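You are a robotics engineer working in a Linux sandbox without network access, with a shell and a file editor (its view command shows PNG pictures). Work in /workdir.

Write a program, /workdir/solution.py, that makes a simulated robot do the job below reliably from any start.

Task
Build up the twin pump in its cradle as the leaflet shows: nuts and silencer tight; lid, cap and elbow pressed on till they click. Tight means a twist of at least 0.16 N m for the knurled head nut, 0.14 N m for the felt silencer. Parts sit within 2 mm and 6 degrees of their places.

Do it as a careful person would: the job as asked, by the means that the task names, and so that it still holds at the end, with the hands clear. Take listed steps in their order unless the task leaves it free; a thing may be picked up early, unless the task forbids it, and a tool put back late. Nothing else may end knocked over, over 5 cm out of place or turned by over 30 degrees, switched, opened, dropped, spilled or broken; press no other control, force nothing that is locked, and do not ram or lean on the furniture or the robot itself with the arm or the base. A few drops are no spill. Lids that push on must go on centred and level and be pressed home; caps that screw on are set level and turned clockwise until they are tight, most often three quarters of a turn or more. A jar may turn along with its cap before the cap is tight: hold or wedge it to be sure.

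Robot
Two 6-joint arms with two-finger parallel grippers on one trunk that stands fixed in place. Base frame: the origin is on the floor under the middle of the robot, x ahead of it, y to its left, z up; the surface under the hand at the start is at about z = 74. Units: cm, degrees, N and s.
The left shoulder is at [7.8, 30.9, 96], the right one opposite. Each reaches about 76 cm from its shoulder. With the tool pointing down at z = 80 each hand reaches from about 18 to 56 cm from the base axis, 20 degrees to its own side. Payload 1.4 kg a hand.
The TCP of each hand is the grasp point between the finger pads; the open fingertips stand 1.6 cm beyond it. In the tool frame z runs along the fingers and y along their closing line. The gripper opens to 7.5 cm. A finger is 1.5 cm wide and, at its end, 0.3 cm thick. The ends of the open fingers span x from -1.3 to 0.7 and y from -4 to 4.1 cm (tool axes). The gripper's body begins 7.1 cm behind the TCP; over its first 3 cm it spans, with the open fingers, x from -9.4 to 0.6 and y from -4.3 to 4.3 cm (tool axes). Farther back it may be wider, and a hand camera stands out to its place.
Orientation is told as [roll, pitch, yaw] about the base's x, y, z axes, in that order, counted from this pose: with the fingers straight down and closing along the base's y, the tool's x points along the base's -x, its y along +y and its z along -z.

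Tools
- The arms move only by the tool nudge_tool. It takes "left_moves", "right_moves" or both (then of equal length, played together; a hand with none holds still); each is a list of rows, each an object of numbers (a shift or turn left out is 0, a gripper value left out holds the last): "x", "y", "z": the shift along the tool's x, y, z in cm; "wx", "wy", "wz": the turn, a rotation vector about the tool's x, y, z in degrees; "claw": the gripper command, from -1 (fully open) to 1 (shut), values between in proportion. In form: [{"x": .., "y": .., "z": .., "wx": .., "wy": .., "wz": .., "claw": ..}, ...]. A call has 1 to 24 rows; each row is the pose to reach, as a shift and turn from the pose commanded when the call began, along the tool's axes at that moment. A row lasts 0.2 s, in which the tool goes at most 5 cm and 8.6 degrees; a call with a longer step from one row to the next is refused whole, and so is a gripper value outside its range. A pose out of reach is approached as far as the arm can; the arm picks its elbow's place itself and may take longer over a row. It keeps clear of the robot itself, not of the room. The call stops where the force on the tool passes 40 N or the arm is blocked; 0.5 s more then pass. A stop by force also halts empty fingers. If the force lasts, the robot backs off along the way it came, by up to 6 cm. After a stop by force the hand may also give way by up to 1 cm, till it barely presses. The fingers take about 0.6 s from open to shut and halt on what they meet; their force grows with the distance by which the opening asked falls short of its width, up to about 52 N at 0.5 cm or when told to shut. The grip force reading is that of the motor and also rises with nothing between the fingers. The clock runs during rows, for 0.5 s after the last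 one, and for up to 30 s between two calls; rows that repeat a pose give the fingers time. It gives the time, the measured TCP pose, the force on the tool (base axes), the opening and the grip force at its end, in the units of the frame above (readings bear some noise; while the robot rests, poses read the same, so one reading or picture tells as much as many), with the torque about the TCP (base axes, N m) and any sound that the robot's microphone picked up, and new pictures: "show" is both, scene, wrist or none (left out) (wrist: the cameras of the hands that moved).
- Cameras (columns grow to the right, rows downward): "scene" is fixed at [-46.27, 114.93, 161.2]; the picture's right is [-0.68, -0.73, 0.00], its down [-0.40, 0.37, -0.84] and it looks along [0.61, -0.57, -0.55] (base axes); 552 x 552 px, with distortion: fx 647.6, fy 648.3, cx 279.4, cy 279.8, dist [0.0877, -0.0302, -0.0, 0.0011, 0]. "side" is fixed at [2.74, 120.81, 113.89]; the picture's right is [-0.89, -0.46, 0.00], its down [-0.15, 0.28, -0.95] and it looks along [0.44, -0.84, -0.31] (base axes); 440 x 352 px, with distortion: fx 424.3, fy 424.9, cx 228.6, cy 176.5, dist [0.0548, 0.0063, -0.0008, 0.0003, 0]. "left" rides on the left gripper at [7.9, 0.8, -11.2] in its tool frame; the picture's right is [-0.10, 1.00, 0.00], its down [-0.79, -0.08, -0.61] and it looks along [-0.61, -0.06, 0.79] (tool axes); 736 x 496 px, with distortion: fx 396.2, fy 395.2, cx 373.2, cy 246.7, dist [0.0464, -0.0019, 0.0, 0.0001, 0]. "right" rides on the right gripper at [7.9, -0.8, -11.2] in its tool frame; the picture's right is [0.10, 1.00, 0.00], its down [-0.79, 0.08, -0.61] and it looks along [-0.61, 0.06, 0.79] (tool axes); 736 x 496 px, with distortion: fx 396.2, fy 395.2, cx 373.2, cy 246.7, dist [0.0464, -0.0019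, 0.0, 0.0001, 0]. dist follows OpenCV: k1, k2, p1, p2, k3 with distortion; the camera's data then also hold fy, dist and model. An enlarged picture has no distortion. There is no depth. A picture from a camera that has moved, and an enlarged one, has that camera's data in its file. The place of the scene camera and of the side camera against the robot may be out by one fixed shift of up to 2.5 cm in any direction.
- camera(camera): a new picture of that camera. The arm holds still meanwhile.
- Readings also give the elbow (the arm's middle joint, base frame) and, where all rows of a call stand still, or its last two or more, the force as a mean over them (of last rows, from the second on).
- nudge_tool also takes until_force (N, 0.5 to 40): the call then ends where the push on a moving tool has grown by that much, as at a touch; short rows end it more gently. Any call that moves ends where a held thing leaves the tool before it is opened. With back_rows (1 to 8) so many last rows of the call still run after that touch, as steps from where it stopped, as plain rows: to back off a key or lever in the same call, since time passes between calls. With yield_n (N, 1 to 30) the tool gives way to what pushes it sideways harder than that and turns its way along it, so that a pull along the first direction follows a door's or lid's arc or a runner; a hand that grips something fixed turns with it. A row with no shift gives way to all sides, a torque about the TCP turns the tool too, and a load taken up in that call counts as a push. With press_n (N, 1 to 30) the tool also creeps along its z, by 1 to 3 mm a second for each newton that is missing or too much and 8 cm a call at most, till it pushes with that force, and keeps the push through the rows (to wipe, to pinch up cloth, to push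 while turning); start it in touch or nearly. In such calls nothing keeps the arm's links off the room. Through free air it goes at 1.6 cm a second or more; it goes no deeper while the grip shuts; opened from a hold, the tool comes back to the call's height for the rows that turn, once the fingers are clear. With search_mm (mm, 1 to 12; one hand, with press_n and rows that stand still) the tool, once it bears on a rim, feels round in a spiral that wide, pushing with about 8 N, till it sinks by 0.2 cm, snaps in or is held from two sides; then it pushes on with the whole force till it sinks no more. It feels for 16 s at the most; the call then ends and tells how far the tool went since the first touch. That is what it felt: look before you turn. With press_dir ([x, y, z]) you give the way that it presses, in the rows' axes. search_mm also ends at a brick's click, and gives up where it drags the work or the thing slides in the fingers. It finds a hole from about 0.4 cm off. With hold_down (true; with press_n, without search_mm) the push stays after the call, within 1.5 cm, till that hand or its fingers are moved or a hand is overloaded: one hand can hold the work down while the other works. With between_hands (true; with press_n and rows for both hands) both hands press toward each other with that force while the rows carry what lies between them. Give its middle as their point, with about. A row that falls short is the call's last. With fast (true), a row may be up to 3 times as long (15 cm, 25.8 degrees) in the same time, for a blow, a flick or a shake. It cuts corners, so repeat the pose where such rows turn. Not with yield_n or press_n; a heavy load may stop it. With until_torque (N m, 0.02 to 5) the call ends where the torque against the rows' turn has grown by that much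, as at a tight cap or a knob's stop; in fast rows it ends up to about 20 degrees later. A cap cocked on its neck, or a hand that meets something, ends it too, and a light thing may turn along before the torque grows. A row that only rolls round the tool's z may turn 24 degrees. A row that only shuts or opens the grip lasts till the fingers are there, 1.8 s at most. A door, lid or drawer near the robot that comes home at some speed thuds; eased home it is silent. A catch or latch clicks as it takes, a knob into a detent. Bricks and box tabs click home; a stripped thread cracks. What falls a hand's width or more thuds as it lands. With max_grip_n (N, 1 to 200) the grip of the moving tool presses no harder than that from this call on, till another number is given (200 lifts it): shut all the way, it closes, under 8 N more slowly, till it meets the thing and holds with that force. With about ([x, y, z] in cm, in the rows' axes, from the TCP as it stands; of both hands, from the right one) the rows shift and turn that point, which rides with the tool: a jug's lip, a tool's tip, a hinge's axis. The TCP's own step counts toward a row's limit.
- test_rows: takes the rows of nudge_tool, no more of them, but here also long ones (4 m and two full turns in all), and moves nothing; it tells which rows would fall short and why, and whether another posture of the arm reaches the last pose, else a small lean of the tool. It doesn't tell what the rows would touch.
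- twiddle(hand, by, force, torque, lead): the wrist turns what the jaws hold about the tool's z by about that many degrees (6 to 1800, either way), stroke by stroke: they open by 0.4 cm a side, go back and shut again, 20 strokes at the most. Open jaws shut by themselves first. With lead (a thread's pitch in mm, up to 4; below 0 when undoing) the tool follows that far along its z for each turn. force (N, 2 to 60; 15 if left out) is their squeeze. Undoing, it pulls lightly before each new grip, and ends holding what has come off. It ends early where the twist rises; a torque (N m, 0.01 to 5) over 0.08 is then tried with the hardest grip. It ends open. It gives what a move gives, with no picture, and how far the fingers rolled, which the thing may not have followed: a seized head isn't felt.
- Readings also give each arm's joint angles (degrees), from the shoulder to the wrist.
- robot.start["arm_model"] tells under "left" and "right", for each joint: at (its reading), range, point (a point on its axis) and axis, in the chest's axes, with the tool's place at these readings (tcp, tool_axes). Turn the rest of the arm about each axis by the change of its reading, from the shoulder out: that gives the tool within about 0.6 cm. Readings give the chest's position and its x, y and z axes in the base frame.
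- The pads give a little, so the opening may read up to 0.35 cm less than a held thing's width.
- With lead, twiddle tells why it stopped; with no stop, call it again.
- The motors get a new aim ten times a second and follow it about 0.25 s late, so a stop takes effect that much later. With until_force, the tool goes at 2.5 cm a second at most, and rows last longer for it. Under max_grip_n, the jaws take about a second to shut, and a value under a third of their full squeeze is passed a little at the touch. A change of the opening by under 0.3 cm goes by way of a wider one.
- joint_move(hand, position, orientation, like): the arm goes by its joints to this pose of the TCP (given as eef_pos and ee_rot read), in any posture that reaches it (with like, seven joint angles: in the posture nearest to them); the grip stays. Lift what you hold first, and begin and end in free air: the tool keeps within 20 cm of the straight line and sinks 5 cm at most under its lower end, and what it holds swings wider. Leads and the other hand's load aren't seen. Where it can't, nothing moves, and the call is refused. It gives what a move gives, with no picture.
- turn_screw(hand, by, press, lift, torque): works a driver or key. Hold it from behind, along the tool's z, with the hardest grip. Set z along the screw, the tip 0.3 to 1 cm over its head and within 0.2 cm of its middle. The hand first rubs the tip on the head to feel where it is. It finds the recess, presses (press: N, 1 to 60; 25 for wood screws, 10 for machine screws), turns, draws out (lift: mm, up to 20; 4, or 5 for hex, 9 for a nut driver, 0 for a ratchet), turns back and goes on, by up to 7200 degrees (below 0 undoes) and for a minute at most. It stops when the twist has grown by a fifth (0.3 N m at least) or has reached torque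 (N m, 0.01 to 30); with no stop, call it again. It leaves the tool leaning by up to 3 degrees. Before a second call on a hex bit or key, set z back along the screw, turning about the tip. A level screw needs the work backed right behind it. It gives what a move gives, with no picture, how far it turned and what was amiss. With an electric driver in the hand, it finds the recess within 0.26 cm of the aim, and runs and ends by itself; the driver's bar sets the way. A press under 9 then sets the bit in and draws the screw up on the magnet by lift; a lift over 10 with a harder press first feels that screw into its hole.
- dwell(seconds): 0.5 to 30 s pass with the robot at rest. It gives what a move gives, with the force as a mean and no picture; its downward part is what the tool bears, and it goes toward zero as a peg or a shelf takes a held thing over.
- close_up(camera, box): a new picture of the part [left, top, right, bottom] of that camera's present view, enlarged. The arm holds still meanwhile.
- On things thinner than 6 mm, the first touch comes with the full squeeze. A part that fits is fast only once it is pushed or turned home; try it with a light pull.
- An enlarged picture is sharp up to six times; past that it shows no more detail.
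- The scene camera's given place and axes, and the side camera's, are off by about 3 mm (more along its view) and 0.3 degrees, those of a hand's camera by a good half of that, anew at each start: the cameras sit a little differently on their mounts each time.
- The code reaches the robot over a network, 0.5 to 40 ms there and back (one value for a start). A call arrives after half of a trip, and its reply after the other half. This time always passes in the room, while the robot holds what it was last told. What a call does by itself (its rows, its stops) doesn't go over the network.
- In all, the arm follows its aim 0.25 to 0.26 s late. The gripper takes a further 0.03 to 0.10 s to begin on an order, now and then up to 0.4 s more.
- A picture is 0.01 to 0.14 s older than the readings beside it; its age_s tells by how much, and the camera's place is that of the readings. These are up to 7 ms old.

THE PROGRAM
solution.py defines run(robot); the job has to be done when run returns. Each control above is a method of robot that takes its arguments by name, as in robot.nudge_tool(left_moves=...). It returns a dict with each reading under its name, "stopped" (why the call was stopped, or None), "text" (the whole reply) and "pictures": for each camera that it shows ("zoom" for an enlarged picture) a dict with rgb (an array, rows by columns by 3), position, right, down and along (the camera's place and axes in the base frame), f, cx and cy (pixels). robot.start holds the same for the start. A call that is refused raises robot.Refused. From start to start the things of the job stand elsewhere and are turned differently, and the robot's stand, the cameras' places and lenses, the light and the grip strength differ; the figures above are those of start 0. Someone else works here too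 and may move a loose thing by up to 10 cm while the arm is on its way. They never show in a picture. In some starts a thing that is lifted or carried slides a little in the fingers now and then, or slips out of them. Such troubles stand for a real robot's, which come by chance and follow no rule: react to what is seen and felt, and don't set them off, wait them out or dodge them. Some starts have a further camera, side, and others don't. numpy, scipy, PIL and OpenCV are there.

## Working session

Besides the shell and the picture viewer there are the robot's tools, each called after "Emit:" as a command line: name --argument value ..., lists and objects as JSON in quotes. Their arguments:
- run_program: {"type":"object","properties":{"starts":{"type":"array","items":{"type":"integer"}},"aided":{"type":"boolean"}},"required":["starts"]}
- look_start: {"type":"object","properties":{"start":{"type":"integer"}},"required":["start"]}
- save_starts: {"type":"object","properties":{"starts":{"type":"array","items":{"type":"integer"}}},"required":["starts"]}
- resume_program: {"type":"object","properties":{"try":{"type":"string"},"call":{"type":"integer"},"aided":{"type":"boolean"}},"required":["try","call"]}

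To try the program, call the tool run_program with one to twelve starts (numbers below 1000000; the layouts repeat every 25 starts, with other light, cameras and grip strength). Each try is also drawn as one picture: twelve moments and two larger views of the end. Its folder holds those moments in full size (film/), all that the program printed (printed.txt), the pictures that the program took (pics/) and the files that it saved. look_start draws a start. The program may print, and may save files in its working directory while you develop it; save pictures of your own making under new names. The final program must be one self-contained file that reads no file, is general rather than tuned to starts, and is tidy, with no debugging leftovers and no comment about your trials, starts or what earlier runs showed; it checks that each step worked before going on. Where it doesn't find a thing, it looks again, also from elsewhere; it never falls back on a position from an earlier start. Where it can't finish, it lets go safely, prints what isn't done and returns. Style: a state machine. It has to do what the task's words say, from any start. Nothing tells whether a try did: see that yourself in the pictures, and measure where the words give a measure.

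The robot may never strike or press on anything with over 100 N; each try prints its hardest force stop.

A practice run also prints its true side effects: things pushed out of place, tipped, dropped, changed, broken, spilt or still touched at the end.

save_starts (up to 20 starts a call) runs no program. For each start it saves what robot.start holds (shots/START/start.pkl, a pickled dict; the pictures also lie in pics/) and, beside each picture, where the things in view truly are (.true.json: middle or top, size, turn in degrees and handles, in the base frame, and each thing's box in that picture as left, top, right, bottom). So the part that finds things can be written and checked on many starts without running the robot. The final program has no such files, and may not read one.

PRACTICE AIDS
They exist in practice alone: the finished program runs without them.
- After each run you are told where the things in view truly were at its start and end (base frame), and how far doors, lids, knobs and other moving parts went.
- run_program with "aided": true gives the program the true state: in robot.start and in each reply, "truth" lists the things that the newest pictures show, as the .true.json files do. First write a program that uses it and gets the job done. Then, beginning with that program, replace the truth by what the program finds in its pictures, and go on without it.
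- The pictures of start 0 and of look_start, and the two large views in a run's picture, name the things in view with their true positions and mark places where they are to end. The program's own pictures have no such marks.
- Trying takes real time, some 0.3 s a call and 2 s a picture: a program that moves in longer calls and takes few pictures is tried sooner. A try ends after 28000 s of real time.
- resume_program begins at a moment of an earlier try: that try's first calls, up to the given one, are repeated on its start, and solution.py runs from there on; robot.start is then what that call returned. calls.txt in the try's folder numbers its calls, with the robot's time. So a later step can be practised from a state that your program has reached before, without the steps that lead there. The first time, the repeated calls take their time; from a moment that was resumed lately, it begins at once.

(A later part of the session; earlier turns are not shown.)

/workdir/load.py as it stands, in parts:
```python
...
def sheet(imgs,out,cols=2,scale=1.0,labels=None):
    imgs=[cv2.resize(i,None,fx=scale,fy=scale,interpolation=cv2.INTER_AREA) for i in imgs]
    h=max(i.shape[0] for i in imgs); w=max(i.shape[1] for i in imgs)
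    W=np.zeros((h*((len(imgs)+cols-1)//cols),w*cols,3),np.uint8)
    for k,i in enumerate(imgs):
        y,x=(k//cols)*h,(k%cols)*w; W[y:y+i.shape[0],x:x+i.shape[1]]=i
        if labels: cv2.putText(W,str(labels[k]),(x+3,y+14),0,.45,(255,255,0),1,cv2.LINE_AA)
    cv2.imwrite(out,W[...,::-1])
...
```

```bash
cd /workdir && cat src/h_job.py dev.py load.py solution.py scratch/offline.py tools/lg.sh
```

```text
# ---------------------------------------------------------------- the job

class Step:
    """One part of the leaflet and its seat in the pump's frame."""

    def __init__(self, kind, x, y, z, yaw=0.0):
        self.kind, self.seat = kind, pose([x, y, z], yaw=yaw)
        self.clear = max(kind.lead + 1.5, 19.5 - z if abs(y) > 3 else 0)


def leaflet_steps():
    steps = [Step(CAPACITOR, 6, 0, 7.85), Step(LID, -4.5, 0, 10.1), Step(CAP, 6, 0, 13.35)]
    for kind, z in ((SLEEVE, 10.7), (PLATE, 13.93), (REED, 14.9), (GASKET, 14.9)):
        steps += [Step(kind, 0, y, z) for y in BANKS]
    steps += [Step(BLACK_HEAD, 0, 6, 15.2), Step(SILVER_HEAD, 0, -6, 15.2, 180)]
    steps += [Step(NUT, x, y, 17.39) for y in BANKS for x in STUDS]
    return steps + [Step(ELBOW, 0, -7.2, 16.63), Step(SILENCER, 0, 7.2, 16.66), Step(PIPE, 0, 0, 16.5)]


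class Plan:
    """Which hand takes which part how, and where it brings it: to its seat or to a place on the table."""

    def __init__(self, cost, hand, part, grasp, target, to_seat):
        self.cost, self.hand, self.part, self.grasp, self.target, self.to_seat = cost, hand, part, grasp, target, to_seat


class Job:
    """The state machine. Each state is a method that returns the name of the next one."""

    ROUNDS = 14

    def __init__(self, robot):
        self.robot = robot
        self.bench = Bench(Gauge())
        self.hands = [Hand(robot, side, self.bench) for side in ("left", "right")]
        for hand, other in zip(self.hands, self.hands[::-1]):
            hand.other = other
        self.steps = leaflet_steps()
        self.fitter = self.plan = None
        self.rounds = 0
        self.state = "prepare"

    def run(self):
        while self.state:
            self.advance()

    def advance(self):
        try:
            self.state = getattr(self, self.state)()
        except (Trouble, self.robot.Refused) as trouble:
            print("%s: %s" % (self.state, trouble))
            self.state = "recover"

    @property
    def step(self):
        return self.steps[0]

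    def lacking(self):
        """The kinds of which fewer parts are known than are still needed."""
        needed, known = [step.kind for step in self.steps], [part.kind for part in self.bench.loose]
        return [kind for kind in KINDS if known.count(kind) < needed.count(kind)]

    def use(self, hand):
        hand.other.park()
        return hand

    # -- getting to know the bench

    def prepare(self):
        for hand in self.hands:
            hand.leave(0, max(100 - hand.tool[2, 3], 1))
            hand.park()
            hand.find_mount()
        return "find_pump"

    def find_pump(self):
        for camera in ("scene", "side"):
            for picture in (self.robot.start["pictures"].get(camera), None):
                if picture is None and camera not in self.robot.start["pictures"]:
                    continue
                view = View(picture or self.robot.camera(camera=camera)["pictures"][camera])
                fit = self.bench.find_pump(view, view.stated)
                if fit:
                    self.bench.place_pump(view.stated @ fit.pose)
                    self.bench.note_leaflet(view, self.bench.gauge.pump @ inverse(fit.pose), Shape())
                    return "calibrate"
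        raise Trouble("the pump is not in sight")

    def calibrate(self):
        """Learns each arm's errors by looking at the pump from several sides."""
        pump = self.bench.gauge.pump
        self.fitter = self.hands[0 if pump[1, 3] > 0 else 1]
        marks = carry(pump, np.r_[dots(11, (4, 8), (4, 3), (0, 0)), dots(18, (3.4, 6)), dots(1, (6, 11))])
        for hand in (self.fitter, self.fitter.other):
            postures = self.use(hand).outlooks(400)
            worth = np.sqrt(hand.sees(postures, marks, Shape(), 55.0)).sum(1)
            seen = 0
            for _ in range(7):
                joints = postures[np.argmax(worth)]
                worth *= 1 - np.exp(-(np.linalg.norm(postures - joints, axis=1) / 60) ** 2)
                hand.travel(joints)
                seen += hand.see_pump(hand.picture(), None, 4, 2500)
                if seen == 3:
                    break
            else:
                raise Trouble("the pump doesn't show to the %s hand" % hand.side)
        return "survey"

    def survey(self):
        self.search(KINDS)
        self.bench.note_fixtures()
        return "choose"

    def search(self, kinds, near=None):
        """Looks over the table with both hands till no part of these kinds is lacking."""
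        grid, free = self.bench.floor(2.0)
        cells = grid[free] + UP
        need = np.ones(len(cells)) if near is None else 0.02 + (np.linalg.norm(cells - near, axis=1) < 13)
        offers = {}
        for hand in self.hands:
            postures = hand.outlooks()
            offers[hand] = postures, hand.sees(postures, cells, self.bench.blinds())
        last = next((hand for hand in self.hands if hand is getattr(self.plan, "hand", None)), self.fitter.other)
        for _ in range(24):
            wanted = [kind for kind in self.lacking() if kind in kinds]
            if not wanted:
                return
            gains = {hand: offers[hand][1] @ need * (1 if hand is last else 0.5) for hand in self.hands}
            last = max(self.hands, key=lambda hand: gains[hand].max())
            joints, values = (offer[np.argmax(gains[last])] for offer in offers[last])
            need *= 1 - 0.95 * np.sqrt(values)
            self.use(last).travel(joints, Arm.OPEN)
            view = last.picture()
            last.see_pump(view)
            self.bench.note_leaflet(view, last.camera, last.cover())
            self.bench.scan(view, last.camera, last.cover(), self.lacking())

    # -- planning

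    def choose(self):
        if not self.steps:
            return "finish"
        self.rounds += 1
        if self.rounds > self.ROUNDS:
            return "give_up"
        kind = self.step.kind
        if not any(part.kind is kind for part in self.bench.loose):
            self.search([kind])
            return "choose"
        parts = [part for part in self.bench.loose if part.kind is kind]
        seatings = self.seatings()
        for planner in (self.direct_plans, self.staging_plans):
            plans = [plan for part in parts for plan in planner(part, seatings)]
            if plans:
                self.plan = min(plans, key=lambda plan: plan.cost)
                return "approach"
        raise Trouble("no way to take the %s" % kind.name)

    def seatings(self):
        """The grasps with which the fitter can seat the present part, each with its cost and the seat's pose."""
        kind, obstacles, found = self.step.kind, self.bench.obstacles(), []
        seats = kind.alike(self.step.seat)
        for grasp in kind.grasps([0] if kind.upright else [0, 10, 20]):
            tools = withdrawn(grasp.tool(self.bench.gauge.pump @ seats), 1, 0.6)
            costs = self.fitter.rate(tools, grasp.loose, obstacles, 20, self.step.clear, 0.05)
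            if np.isfinite(costs.min()):
                found.append((costs.min() + 0.04 * grasp.tilt, grasp, seats[np.argmin(costs)]))
        return found

    def pick_costs(self, hand, part, grasp, poses, obstacles):
        """For each pose of the part, the cost of the best way to reach it with this grasp, and that way."""
        ways = poses[:, None] @ part.kind.alike(np.eye(4))
        costs = hand.rate(grasp.tool(ways.reshape(-1, 4, 4)), grasp.wide, obstacles, 1.5, Hand.CLEAR).reshape(len(poses), -1)
        return costs.min(1), ways[np.arange(len(poses)), costs.argmin(1)]

    def direct_plans(self, part, seatings):
        obstacles = self.bench.obstacles(part)
        for cost, grasp, seat in seatings:
            costs, _ = self.pick_costs(self.fitter, part, grasp, part.level[None], obstacles)
            if np.isfinite(costs[0]):
                yield Plan(cost + costs[0], self.fitter, part, grasp, seat, True)

    def staging_plans(self, part, seatings):
        """Plans that bring the part to where the fitter can take it as it needs to."""
        kind, obstacles, takes = part.kind, self.bench.obstacles(part), []
        for hand, grasp in itertools.product(self.hands, kind.grasps(range(0, 56, 5))):
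            cost = self.pick_costs(hand, part, grasp, part.level[None], obstacles)[0][0]
            if np.isfinite(cost):
                takes.append((cost + 0.03 * grasp.tilt, hand, grasp))
        if not takes:
            return
        grid, free = self.bench.floor(2.0)
        spots = grid[free]
        room = obstacles.gaps(spots + 0.5 * UP, kind.radius, 4.0)
        for cost, hand, grasp in sorted(takes, key=lambda take: take[0])[:6]:
            far = [np.linalg.norm((spots - arm.chain.foot)[:, :2], axis=1) for arm in (self.fitter, hand)]
            worth = room - 0.2 * np.maximum(far[0] - 42, 0) - 0.2 * np.maximum(np.abs(far[1] - 36 - 0.35 * grasp.tilt) - 8, 0)
            best = np.argsort(-np.where(room > 1.0, worth, -99))[:25]
            poses = upright_poses(spots[best[room[best] > 1.0]], range(0, kind.period or 1, 20), TABLE)
            puts, ways = self.pick_costs(hand, part, grasp, poses, obstacles)
            poses, ways, puts = (values[np.isfinite(puts)] for values in (poses, ways, puts))
            if len(poses):
                totals = puts + np.min([later + self.pick_costs(self.fitter, part, second, poses, obstacles)[0]
                                        for later, second, _ in seatings], 0)
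                if np.isfinite(totals.min()):
                    yield Plan(cost + totals.min(), hand, part, grasp, ways[np.argmin(totals)], False)
                    return

    # -- moving parts

    def approach(self):
        plan, hand, part = self.plan, self.use(self.plan.hand), self.plan.part
        way = self.pick_costs(hand, part, plan.grasp, part.level[None], self.bench.obstacles(part))[1][0]
        part.pose = way
        hand.travel(hand.joints_for(withdrawn(plan.grasp.tool(way), 1.5, Hand.CLEAR)), plan.grasp.wide)
        if not hand.see_part(part, 0.6):
            self.bench.loose.remove(part)
            self.search([part.kind], part.place)
            return "choose"
        return "take"

    def take(self):
        self.plan.hand.pick(self.plan.part, self.plan.grasp)
        return "bring" if self.plan.to_seat else "stage"

    def stage(self):
        self.plan.hand.put(self.plan.target)
        return "choose"

    def bring(self):
        hand, seat = self.fitter, self.plan.target
        hand.travel(hand.joints_for(shifted(self.bench.gauge.pump @ seat, self.step.clear * UP) @ inverse(hand.hold)))
        view = hand.picture()
        hand.see_hold(view)
        hand.see_pump(view)
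        return "insert"

    def insert(self):
        hand, seat, kind = self.fitter, self.plan.target, self.step.kind
        for _ in range(4):
            hand.settle(shifted(self.bench.gauge.pump @ seat, hand.over(seat) * UP) @ inverse(hand.hold),
                        hand.hold[:3, 3], 0.12, 0.5, 1.5, 3)
            hand.slide(shifted(self.bench.gauge.pump @ seat, (kind.lead + 0.6) * UP) @ inverse(hand.hold), 1.0)
            hand.line_up(seat, kind.lead + 0.45)
            clicks = hand.clicks
            hand.enter(seat, 0.6 if kind is GASKET else -0.6, 18 if kind.fastening == "click" else 7)
            if kind.fastening == "click":
                if hand.clicks > clicks:
                    return "release"
            elif kind.fastening == "screw":
                if hand.over(seat) < kind.lead - 0.2:
                    return "screw"
            elif hand.over(seat) < (0.65 if kind is GASKET else 0.3):
                return "release"
            hand.leave(9, kind.lead + 1 - hand.over(seat), 0.8)
        raise Trouble("the %s doesn't go on" % kind.name)

    def screw(self):
        self.fitter.twiddle(1800, 1.0, 0.22)
        return "release"

    def release(self):
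        hand = self.fitter
        self.plan.part.pose = inverse(self.bench.gauge.pump) @ hand.tool @ hand.hold
        hand.let_go(20, self.step.clear)
        return "check"

    def check(self):
        hand, part, seat = self.fitter, self.plan.part, self.plan.target
        hand.grip(min(self.plan.grasp.width + 3, Arm.OPEN))
        view = hand.zoom(carry(self.bench.gauge.pump @ seat, part.kind.hull), 36.0)
        part.pose = seat
        hand.see_pump(view, part)
        cover = hand.cover().add(self.bench.assembly(), inverse(hand.camera) @ self.bench.gauge.pump)
        fit, _ = hand.sight(view, part.kind.shape, self.bench.gauge.pump @ seat, spread([0.08, 0.08, 0.4], 1.5), cover, True)
        part.pose = inverse(self.bench.gauge.pump) @ hand.camera @ fit.pose
        self.bench.fitted.append(part)
        self.steps.pop(0)
        self.rounds = 0
        return "choose"

    def recover(self):
        hand = self.plan.hand
        if hand.part and not hand.holds:
            part, hand.part = hand.part, None
            hand.grip(hand.grasp.wide, 2)
            hand.grip(hand.grasp.wide, 1)
            self.bench.loose.append(part)
            return "choose"
        return "give_up"

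    def give_up(self):
        print("Not done: " + ", ".join(step.kind.name for step in self.steps))
        return None

    def finish(self):
        for hand in self.hands:
            hand.park()
        return None


def run(robot):
    Job(robot).run()
"""dev wrapper: logs, checkpoints, overlays. solution.py = `from dev import *` + settings while developing"""
from load import *
import load, traceback, io
class Tap:
    def __init__(s,robot,count=0): s.r=robot; s.start=robot.start; s.Refused=robot.Refused; s.n=count; s.t=robot.start['time_s']; s.texts=open('texts.txt','w'); s.truth=None
    def __getattr__(s,name):
        def f(**kw):
            try: o=getattr(s.r,name)(**kw)
            finally: s.n+=1
            s.t=o.get('time_s',s.t)
            if name not in('camera','close_up'): s.texts.write('#%d %s %s\n%s\n'%(s.n,name,{k:(len(v) if 'moves' in k else v) for k,v in kw.items()},o['text'])); s.texts.flush()
            return o
        return f
TAP=[None]; LOG=[None]
def log(*a):
    LOG[0].write('%4d %6.1f '%(TAP[0].n,TAP[0].t)+' '.join(np.array2string(x,precision=2,suppress_small=True,max_line_width=200) if isinstance(x,np.ndarray) else '%.2f'%x if isinstance(x,float) else str(x) for x in a)+'\n'); LOG[0].flush()
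class P(pickle.Pickler):
    def persistent_id(s,o):
        if isinstance(o,Tap): return 'robot'
        if isinstance(o,Kind): return 'kind:'+o.name
        if o is load.HOLDER: return 'HOLDER'
        if o is load.STAND: return 'STAND'
class U(pickle.Unpickler):
    def persistent_load(s,i): return TAP[0] if i=='robot' else [k for k in KINDS if k.name==i[5:]][0] if i.startswith('kind') else getattr(load,i)
def wrapm(cls,name,after):
    old=getattr(cls,name)
    def new(s,*a,**k):
        r=old(s,*a,**k); after(s,r,*a,**k); return r
    setattr(cls,name,new)
NAMES={id(k.shape):k.name for k in KINDS}; QUIET=[0]
def fit_log(f,r,*a,**k):
    if QUIET[0] or not TAP[0]: return
    n=NAMES.get(id(f.shape),'pump' if len(f.shape.solids)>5 else 'other'); log('   fit',n,f.score,f.count,f.offset)
    os.makedirs('ov',exist_ok=True); cv2.imwrite('ov/%04d_%s.jpg'%(TAP[0].n,n.replace(' ','_')),overlay(f)[...,::-1],[1,85])
wrapm(Fit,'run',fit_log)
_scan=Bench.scan
def scan(s,*a):
    QUIET[0]=1
    try: _scan(s,*a)
    finally: QUIET[0]=0
    if TAP[0]: log('   scan',len(s.loose))
Bench.scan=scan
wrapm(Arm,'settle',lambda s,r,goal,point=(0,0,0),*a,**k: log('   settle',r,s.miss(goal,point)))
wrapm(Arm,'grip',lambda s,r,w,*a,**k: log('   grip',float(w),'->',s.width,r[s.side+'_finger_force']))
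def rel(s):
    if s.part is None: return (s.tool@[0,0,1.5,1])[:3]
    T=inverse(s.gauge.pump)@s.tool@s.hold; return np.r_[T[:3,3],turn_of(T@pose(yaw=-yaw_of(T)))[:2],yaw_of(T)]
wrapm(Hand,'sink',lambda s,r,d,*a: log('   sink',float(d),float(r),rel(s),s.force,s.clicks))
wrapm(Arm,'bear',lambda s,r,f,*a: log('   bear',f,rel(s),s.force,s.clicks))
wrapm(Hand,'twiddle',lambda s,r,*a: log('   twiddle',rel(s),s.reply['text'][:400]))
wrapm(Hand,'see_hold',lambda s,r,*a: log('   hold',step_of(inverse(s.grasp.hold)@s.hold)))
_creep=Arm.creep
def creep(s,goal,point,scales,*a,**k):
    m=s.miss(goal,point); ch=s.best_change(m,point,scales); j=s.joints.copy(); a0=s.aim.copy(); _creep(s,goal,point,scales,*a,**k)
    with open('creep.txt','a') as f: f.write(json.dumps([TAP[0].n,s.side]+[x.round(3).tolist() for x in (m,ch,j,a0,s.aim,s.joints,s.miss(goal,point))])+'\n')
Arm.creep=creep
def describe(job):
    p=job.plan
    if job.state in('approach','drag') and p: return '%s %s at %s tilt %s cost %.1f -> %s'%(p.hand.side,p.part.kind.name,p.part.place[:2].round(1),p.grasp.tilt if p.grasp else '',p.cost,'seat' if p.to_seat is True else p.target[:2,3].round(1))
    return ''
def dev_run(robot,resume=None,setup=None,until=None):
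    """resume=(try folder, call)"""
    TAP[0]=Tap(robot,resume[1] if resume else 0); LOG[0]=open('log.txt','w'); os.makedirs('ck',exist_ok=True)
    if resume:
        job=U(open('/workdir/runs/%s/ck/%d.pkl'%resume,'rb')).load()
    else: job=Job(TAP[0])
    if setup: setup(job)
    t0=time.process_time()
    while job.state:
        for h in job.hands: h.lens._slopes=h.lens._distances=h.lens._colours=None; h.lens.rgb=None; h.reply={k:v for k,v in h.reply.items() if k!='pictures'}
        P(open('ck/%d.pkl'%TAP[0].n,'wb')).dump(job)
        if until and until(job): break
        log(job.state.upper(),job.steps[0].kind.name if job.steps else '',describe(job),'cpu %.0f'%(time.process_time()-t0))
        n=len(job.bench.fitted)
        try: job.advance()
        except Exception: traceback.print_exc(); log(traceback.format_exc()); break
        if len(job.bench.fitted)>n: p=job.bench.fitted[-1]; log('FITTED',p.kind.name,np.r_[p.place,turn_of(p.pose@pose(yaw=-yaw_of(p.pose)))[:2],yaw_of(p.pose)])
    print('fitted',len(job.bench.fitted),'pump',job.bench.gauge.pump[:3,3] if job.bench.leaflets is not None else '')
    return job
"""dev: loads src modules into one namespace"""
import glob,os,pickle,sys,time,json
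for _f in sorted(glob.glob('/workdir/src/*.py')):
    exec(compile(open(_f).read(),_f,'exec'),globals())
def overlay(fit,where=None,img=None,col=None,scale=1):
    where=fit.pose if where is None else where
    img=cv2.resize(fit.view.rgb,None,fx=scale,fy=scale,interpolation=cv2.INTER_CUBIC) if img is None else img
    P,T=fit.visible(where)
    if len(P):
        px,n,_=fit.linearise(where,P,T); pl,w=fit.view.peaks(px,n,5,fit.shape.contrast); ok=(w*np.exp(-.5*(pl/1.2)**2)).max(1)>0.25
        for p,o in zip(px,ok):
            cv2.circle(img,tuple(int(round(((v+.5)*scale-.5)*8)) for v in p),9,col or ((0,255,255) if o else (255,0,255)),-1,cv2.LINE_AA,3)
    return img
def sheet(imgs,out,cols=2,scale=1.0,labels=None):
    imgs=[cv2.resize(i,None,fx=scale,fy=scale,interpolation=cv2.INTER_AREA) for i in imgs]
    h=max(i.shape[0] for i in imgs); w=max(i.shape[1] for i in imgs)
    W=np.zeros((h*((len(imgs)+cols-1)//cols),w*cols,3),np.uint8)
    for k,i in enumerate(imgs):
        y,x=(k//cols)*h,(k%cols)*w; W[y:y+i.shape[0],x:x+i.shape[1]]=i
        if labels: cv2.putText(W,str(labels[k]),(x+3,y+14),0,.45,(255,255,0),1,cv2.LINE_AA)
    cv2.imwrite(out,W[...,::-1])
np.set_printoptions(precision=2,suppress=True,linewidth=170)
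import sys; sys.path[:0]=['/workdir/scratch','/workdir']
from dev import *
def setup(job):
    job.steps=leaflet_steps()[len(job.bench.fitted):]
    if job.plan and job.plan.to_seat: job.plan.target[2,3]=job.step.seat[2,3]
def run(robot): dev_run(robot,('018_start22',433),setup,until=lambda j:len(j.bench.fitted)>=14)
"""offline Job with true layout; no robot"""
from load import *
from room import truth,centre
class Fake:
    class Refused(Exception): pass
    def __init__(s,st): s.start=pickle.load(open('/workdir/shots/%d/start.pkl'%st,'rb'))
NM={'sleeve':SLEEVE,'plate':PLATE,'reed':REED,'gasket':GASKET,'black':BLACK_HEAD,'silver':SILVER_HEAD,'pipe':PIPE,'capacitor':CAPACITOR,'nut':NUT,'silencer':SILENCER}
def make_job(st):
    job=Job(Fake(st)); b=job.bench; C=centre(st)
    b.gauge.state[:]=0
    b.place_pump(pose(C)); v=View(job.robot.start['pictures']['scene'])
    f=b.find_pump(v,v.stated); b.note_leaflet(v,b.gauge.pump@inverse(f.pose),Shape())
    for t in truth(st):
        k=[v for n,v in NM.items() if n in t['name']][0]
        rest={GASKET:1.7,PIPE:0.3}.get(k,0.0)
        b.loose.append(Part(k,pose([*t['centre'][:2],TABLE+rest],yaw=t['yaw']+90+180*(k is SILVER_HEAD)),rest))
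    b.note_fixtures(); job.fitter=job.hands[0 if C[1]>0 else 1]
    for h in job.hands:
        sg=h.chain.sign; h.joints=h.joints_for(pose([22,-52*sg,102],leaning(-50*sg,5))); h.aim=h.joints.copy()
    return job
if __name__=='__main__':
  for st in map(int,sys.argv[1:]):
    job=make_job(st); out=[]; t0=time.process_time()
    while job.steps:
        k=job.step.kind; parts=[p for p in job.bench.loose if p.kind is k]
        seat=job.step.seat
        if parts:
            S=job.seatings()
            if not S: out.append('NOSEAT '+k.name)
            plans=[pl for p in parts for pl in job.direct_plans(p,S)]
            if not plans:
                plans=[pl for p in parts for pl in job.staging_plans(p,S)]
                if plans: out.append('s:%s%s%d'%(k.name[:3],plans[0].hand.side[0].upper(),plans[0].grasp.tilt))
            if plans: part=min(plans,key=lambda p:p.cost).part
            else:
                part=parts[0]; r=[np.hypot(*(part.place-h.chain.foot)[:2]) for h in job.hands]; h=job.hands[np.argmin(r)]
                out.append('DRAG:%s(%.0f,%.0f r%.0f yaw%.0f)'%(k.name,*(part.place-job.bench.gauge.pump[:3,3])[:2],min(r),wrap(yaw_of(part.pose)-heading(part.place-h.chain.foot),180)))
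            job.bench.loose.remove(part)
        job.bench.fitted.append(Part(k,seat)); job.steps.pop(0)
    print(st,job.bench.gauge.pump[:2,3],' '.join(out),'%.0fs'%(time.process_time()-t0),flush=True)
#!/bin/bash
# short view of a run's log: lg.sh RUN [from [to]]
R=$(ls -d /workdir/runs/$1* | head -1); cat $R/printed.txt
awk -v a=${2:-0} -v b=${3:-99999} '$1>=a && $1<=b' $R/log.txt | grep -vE "settle True|   grip|   fit (cap|lid|slee|valve|reed|gask|black|silv|nut|elb|sil|pipe)[a-z ]* (0\.[89]|1\.0)|fit pump 0\.[89]|CHOOSE|RELEASE|CHECK" | sed -E 's/ +/ /g; s/cpu [0-9]+//; s/^ ?([0-9]+) [0-9.]+ /\1 /; s/\[ /[/g' | cut -c1-260
```

View /workdir/start0/pics/000_scene.png

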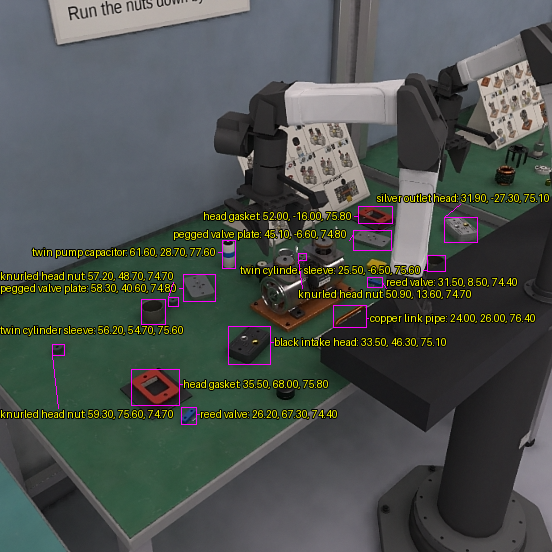

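```bash
cd /workdir && ls; ls runs; ls runs/019_start22; cat scratch/others.py scratch/room.py; ls scratch/*.png scratch/*.jpg *.png 2>/dev/null | head -50; tools/lg.sh 019 | tail -40
```

```text
__pycache__
dev.py
devlib.py
kin.py
load.py
pics
protos.py
py
runs
scratch
shots
solution.py
src
start0
tools
003_start4
004_start2
005_start2
006_start2
007_start1
007_start12
007_start17
007_start4
008_start15
009_start1
009_start17
009_start2
009_start4
010_start2
010_start4
011_start2
011_start4
012_start2
012_start4
013_start13
013_start3
013_start30
013_start39
013_start44
013_start8
014_start22
015_start22
016_start22
017_start22
018_start22
019_start22
calls.txt
ck
creep.txt
film
film.png
log.txt
ov
pics
printed.txt
solution.py
texts.txt
from offline import *
imgs=[]
for st in range(25):
    d=pickle.load(open('/workdir/shots/%d/start.pkl'%st,'rb')); v=View(d['pictures']['scene']); C=centre(st)
    f=Fit(v,pump_shape(),inverse(v.stated)@pose(C+[0,0,.3]),spread(1.5,.3)).run(2,1500)
    W=f.pose@inverse(pose(C+[0,0,.3]))
    X,Y=np.meshgrid(np.arange(38,-24,-.2),np.arange(52,-52,-.2),indexing='ij')
    px=v.project(carry(W,np.stack([X+C[0],Y+C[1],np.full(X.shape,75.5)],-1))).astype(np.float32)
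    im=cv2.remap(v.rgb,px,None,cv2.INTER_CUBIC); im=(255*(im/255.)**.75).astype(np.uint8)
    for t in truth(st):
        c=np.array(t['centre'])-C; cv2.circle(im,(int((52-c[1])*5),int((38-c[0])*5)),3,(255,0,255) if 'silencer' not in t['name'] else (0,255,255),-1)
    imgs.append(im)
sheet(imgs[:12],'/tmp/m.png',3,1.0,list(range(12))); sheet(imgs[12:],'/tmp/m2.png',3,1.0,list(range(12,25)))
from protos import *
def truth(s):
    th={}
    for f in glob.glob('shots/%d/pics/*.true.json'%s):
        for t in json.load(open(f))['things']: th[(t['name'],tuple(t['centre']))]=t
    return list(th.values())
def centre(s):
    p=[t for t in truth(s) if 'pipe' in t['name']][0]['centre']; return np.array([p[0]+14,p[1],74.])
if __name__=='__main__':
  imgs=[]
  for s in (3,6,9,13,19,8):
    d=pickle.load(open('shots/%d/start.pkl'%s,'rb')); v=View(d['pictures']['scene']); C=centre(s)
    f=Fit(v,make('pump'),inverse(v.stated)@pose(C),spread(1.5,.3)).run(4,2500)
    W=f.pose@inverse(pose(C)); img=cv2.resize(v.rgb,None,fx=1,fy=1)
    def ln(P,c=(0,255,255),off=0):
        q=v.project(carry(W,np.array(P,float)+off))
        for a,b in zip(q,np.roll(q,1,0)): cv2.line(img,tuple(a.astype(int)),tuple(b.astype(int)),c,1,cv2.LINE_AA)
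    ln([(26,-9,0),(22,-51,0),(35.5,-51.5,27),(40,-11,27)],off=C)
    ln([(13,40,89),(13,-40,89),(-10,-40,89),(-10,40,89)],(255,0,255)); ln([(13,40,89),(13,-40,89),(13,-40,84),(13,40,84)],(255,0,255))
    ln([(-26,70,0),(-26,-65,0),(48,-65,0),(48,70,0)],(255,255,0),C)
    imgs.append(img); print(s,f.score)
  sheet(imgs,'/tmp/h.png',3,.9)
651 settle False [0.84 -0.15 0.08 0.14 -2.47 -0.09]
654 BRING silver head 
656 hold [0.11 -0.03 0.1 -1.18 -0.73 0.14]
656 fit pump 0.72 665 [-0.12 0.12 0.01 0.15 0.21 0.23]
656 INSERT silver head 
664 hold [0.1 -0.03 0.11 -1.08 -0.72 0.13]
664 fit pump 0.79 364 [0.09 -0.01 0.07 -0. 0.12 0.05]
669 sink 0.25 0.71 [-0.08 -6.23 18.08 -0.83 1.13 179.87] [-4.7 3.1 -2.3] 2
670 sink 0.25 0.89 [-0.1 -6.11 17.19 -0.37 2.5 -179.96] [-4.8 1.6 -1.8] 2
671 sink 0.60 0.72 [-0.16 -6.19 16.47 -0.35 2.42 179.91] [2.5 0.7 -0.5] 2
672 sink 0.60 0.69 [-0.17 -6.17 15.79 -0.47 2.35 179.93] [2.7 0.7 0.5] 2
673 sink 0.60 0.51 [-0.15 -6.17 15.28 -0.46 2.26 179.94] [0.9 0.7 0.6] 2
674 sink 0.28 0.11 [-0.16 -6.18 15.17 -0.21 2.18 179.9 ] [-2.1 2.3 4.2] 2
675 sink 0.20 0.02 [-0.16 -6.15 15.15 -0.22 2.29 179.92] [-4.2 1.7 4.3] 2
676 sink 0.20 0.01 [-0.16 -6.18 15.14 -0.21 2.29 179.79] [-4.9 1.8 4.9] 2
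677 bear [-0. -0. -5.] [-0.16 -6.15 15.15 -0.21 2.31 179.9 ] [0.5 0.5 7.9] 2
678 bear [-0. -0. -7.] [-0.1 -6. 15.13 -0.23 2.22 -179.95] [1.2 -1. 11.4] 2
683 fit pump 0.70 587 [-0.06 -0.11 0. 0.01 0.18 -0.12]
683 FITTED silver head [-0.1 -6.09 15.25 0.44 0.11 179.99]
683 APPROACH nut left nut at [49.2 17.5] tilt 0 cost 0.3 -> seat 
685 fit nut 0.71 115 [0.01 -0.13 -0.02 -0.07 -0.24 -0. ]
685 TAKE nut 
692 settle False [0.07 -0.03 0.35 0.29 -0.26 -0.04]
695 BRING nut 
697 fit nut 0.79 73 [0.05 0. -0.01 -0.23 0.38 0. ]
697 hold [0.07 0. 0.04 -0.27 0. -0.02]
697 INSERT nut 
705 fit nut 0.66 73 [-0. -0.02 0.01 -0.05 0.27 -0.01]
705 fit nut 0.67 72 [-0. -0.02 0.01 -0.03 0.32 -0. ]
705 hold [0.07 -0.02 0.05 -0.32 0.27 -0.03]
705 fit pump 0.77 523 [0.1 -0.06 0.04 -0.11 -0.19 -0.1 ]
706 sink 0.25 0.54 [3.41 6.06 18.19 -0.19 1.08 0.18] [-3.7 0. 1.2] 2
707 sink 0.25 0.32 [3.34 5.91 17.87 -0.16 1.73 -0. ] [-5.5 0.7 0.8] 2
708 sink 0.60 -0.04 [3.44 5.98 17.91 -0.23 -0.14 0.14] [10.2 0.9 9.6] 2
709 bear [-0. -0. -5.] [3.4 5.9 17.8 -0.11 -0. -0.1 ] [-5.5 -0.4 6.8] 2
710 bear [-0. -0. -7.] [3.43 5.95 17.77 -0.11 -0.11 -0.05] [4. -0.2 13.8] 2
711 SCREW nut 
712 twiddle [2.96 5.36 16.65 0.18 2.4 -119.9 ] time_s: 903.3
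716 fit pump 0.73 1105 [0. -0.13 -0.01 -0.04 -0.07 -0.23]
716 FITTED nut [3.36 5.91 18.03 -0.98 0.37 -0. ]
```

```bash
cd /workdir && ./py - <<'E'
from load import *
imgs=[]
for s in range(25):
    d=pickle.load(open('shots/%d/start.pkl'%s,'rb')); imgs.append(d['pictures']['scene']['rgb'][:130,:400])
sheet(imgs,'/tmp/m.png',4,0.8,list(range(25)))
E
ls pics | head; ls runs/003_start4/pics runs/004_start2/pics | head -40
```

```text
runs/003_start4/pics:
000_left.json
000_left.png
000_right.json
000_right.png
000_scene.json
000_scene.png
000_side.json
000_side.png
001_zoom.json
001_zoom.png
002_zoom.json
002_zoom.png
003_zoom.json
003_zoom.png
004_zoom.json
004_zoom.png
005_zoom.json
005_zoom.png
006_zoom.json
006_zoom.png
007_zoom.json
007_zoom.png
008_zoom.json
008_zoom.png

runs/004_start2/pics:
000_left.json
000_left.png
000_right.json
000_right.png
000_scene.json
000_scene.png
000_side.json
000_side.png
```

View /tmp/m.png

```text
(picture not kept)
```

```bash
cd /workdir; for r in 003_start4 005_start2 006_start2 007_start1 008_start15; do echo $r $(ls runs/$r/pics/*.png | wc -l); done; ./py - <<'E'
from load import *
import json
imgs=[];lab=[]
for f in sorted(glob.glob('runs/0*/pics/*.json'))+sorted(glob.glob('shots/*/pics/*side.json')):
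    try: j=json.load(open(f))
    except: continue
    a=j.get('along')
    if a is None: continue
    if a[0]>0.6 and a[2]>-0.45 and 'scene' not in f:
        im=cv2.imread(f[:-5]+'.png')
        if im is not None: imgs.append(cv2.resize(im[...,::-1],(368,248))); lab.append(f[5:-5])
print(len(imgs)); sheet(imgs[:20],'/tmp/m.png',4,1.0,lab)
E
```

```text
003_start4 12
005_start2 13
006_start2 40
007_start1 21
008_start15 25
44
```

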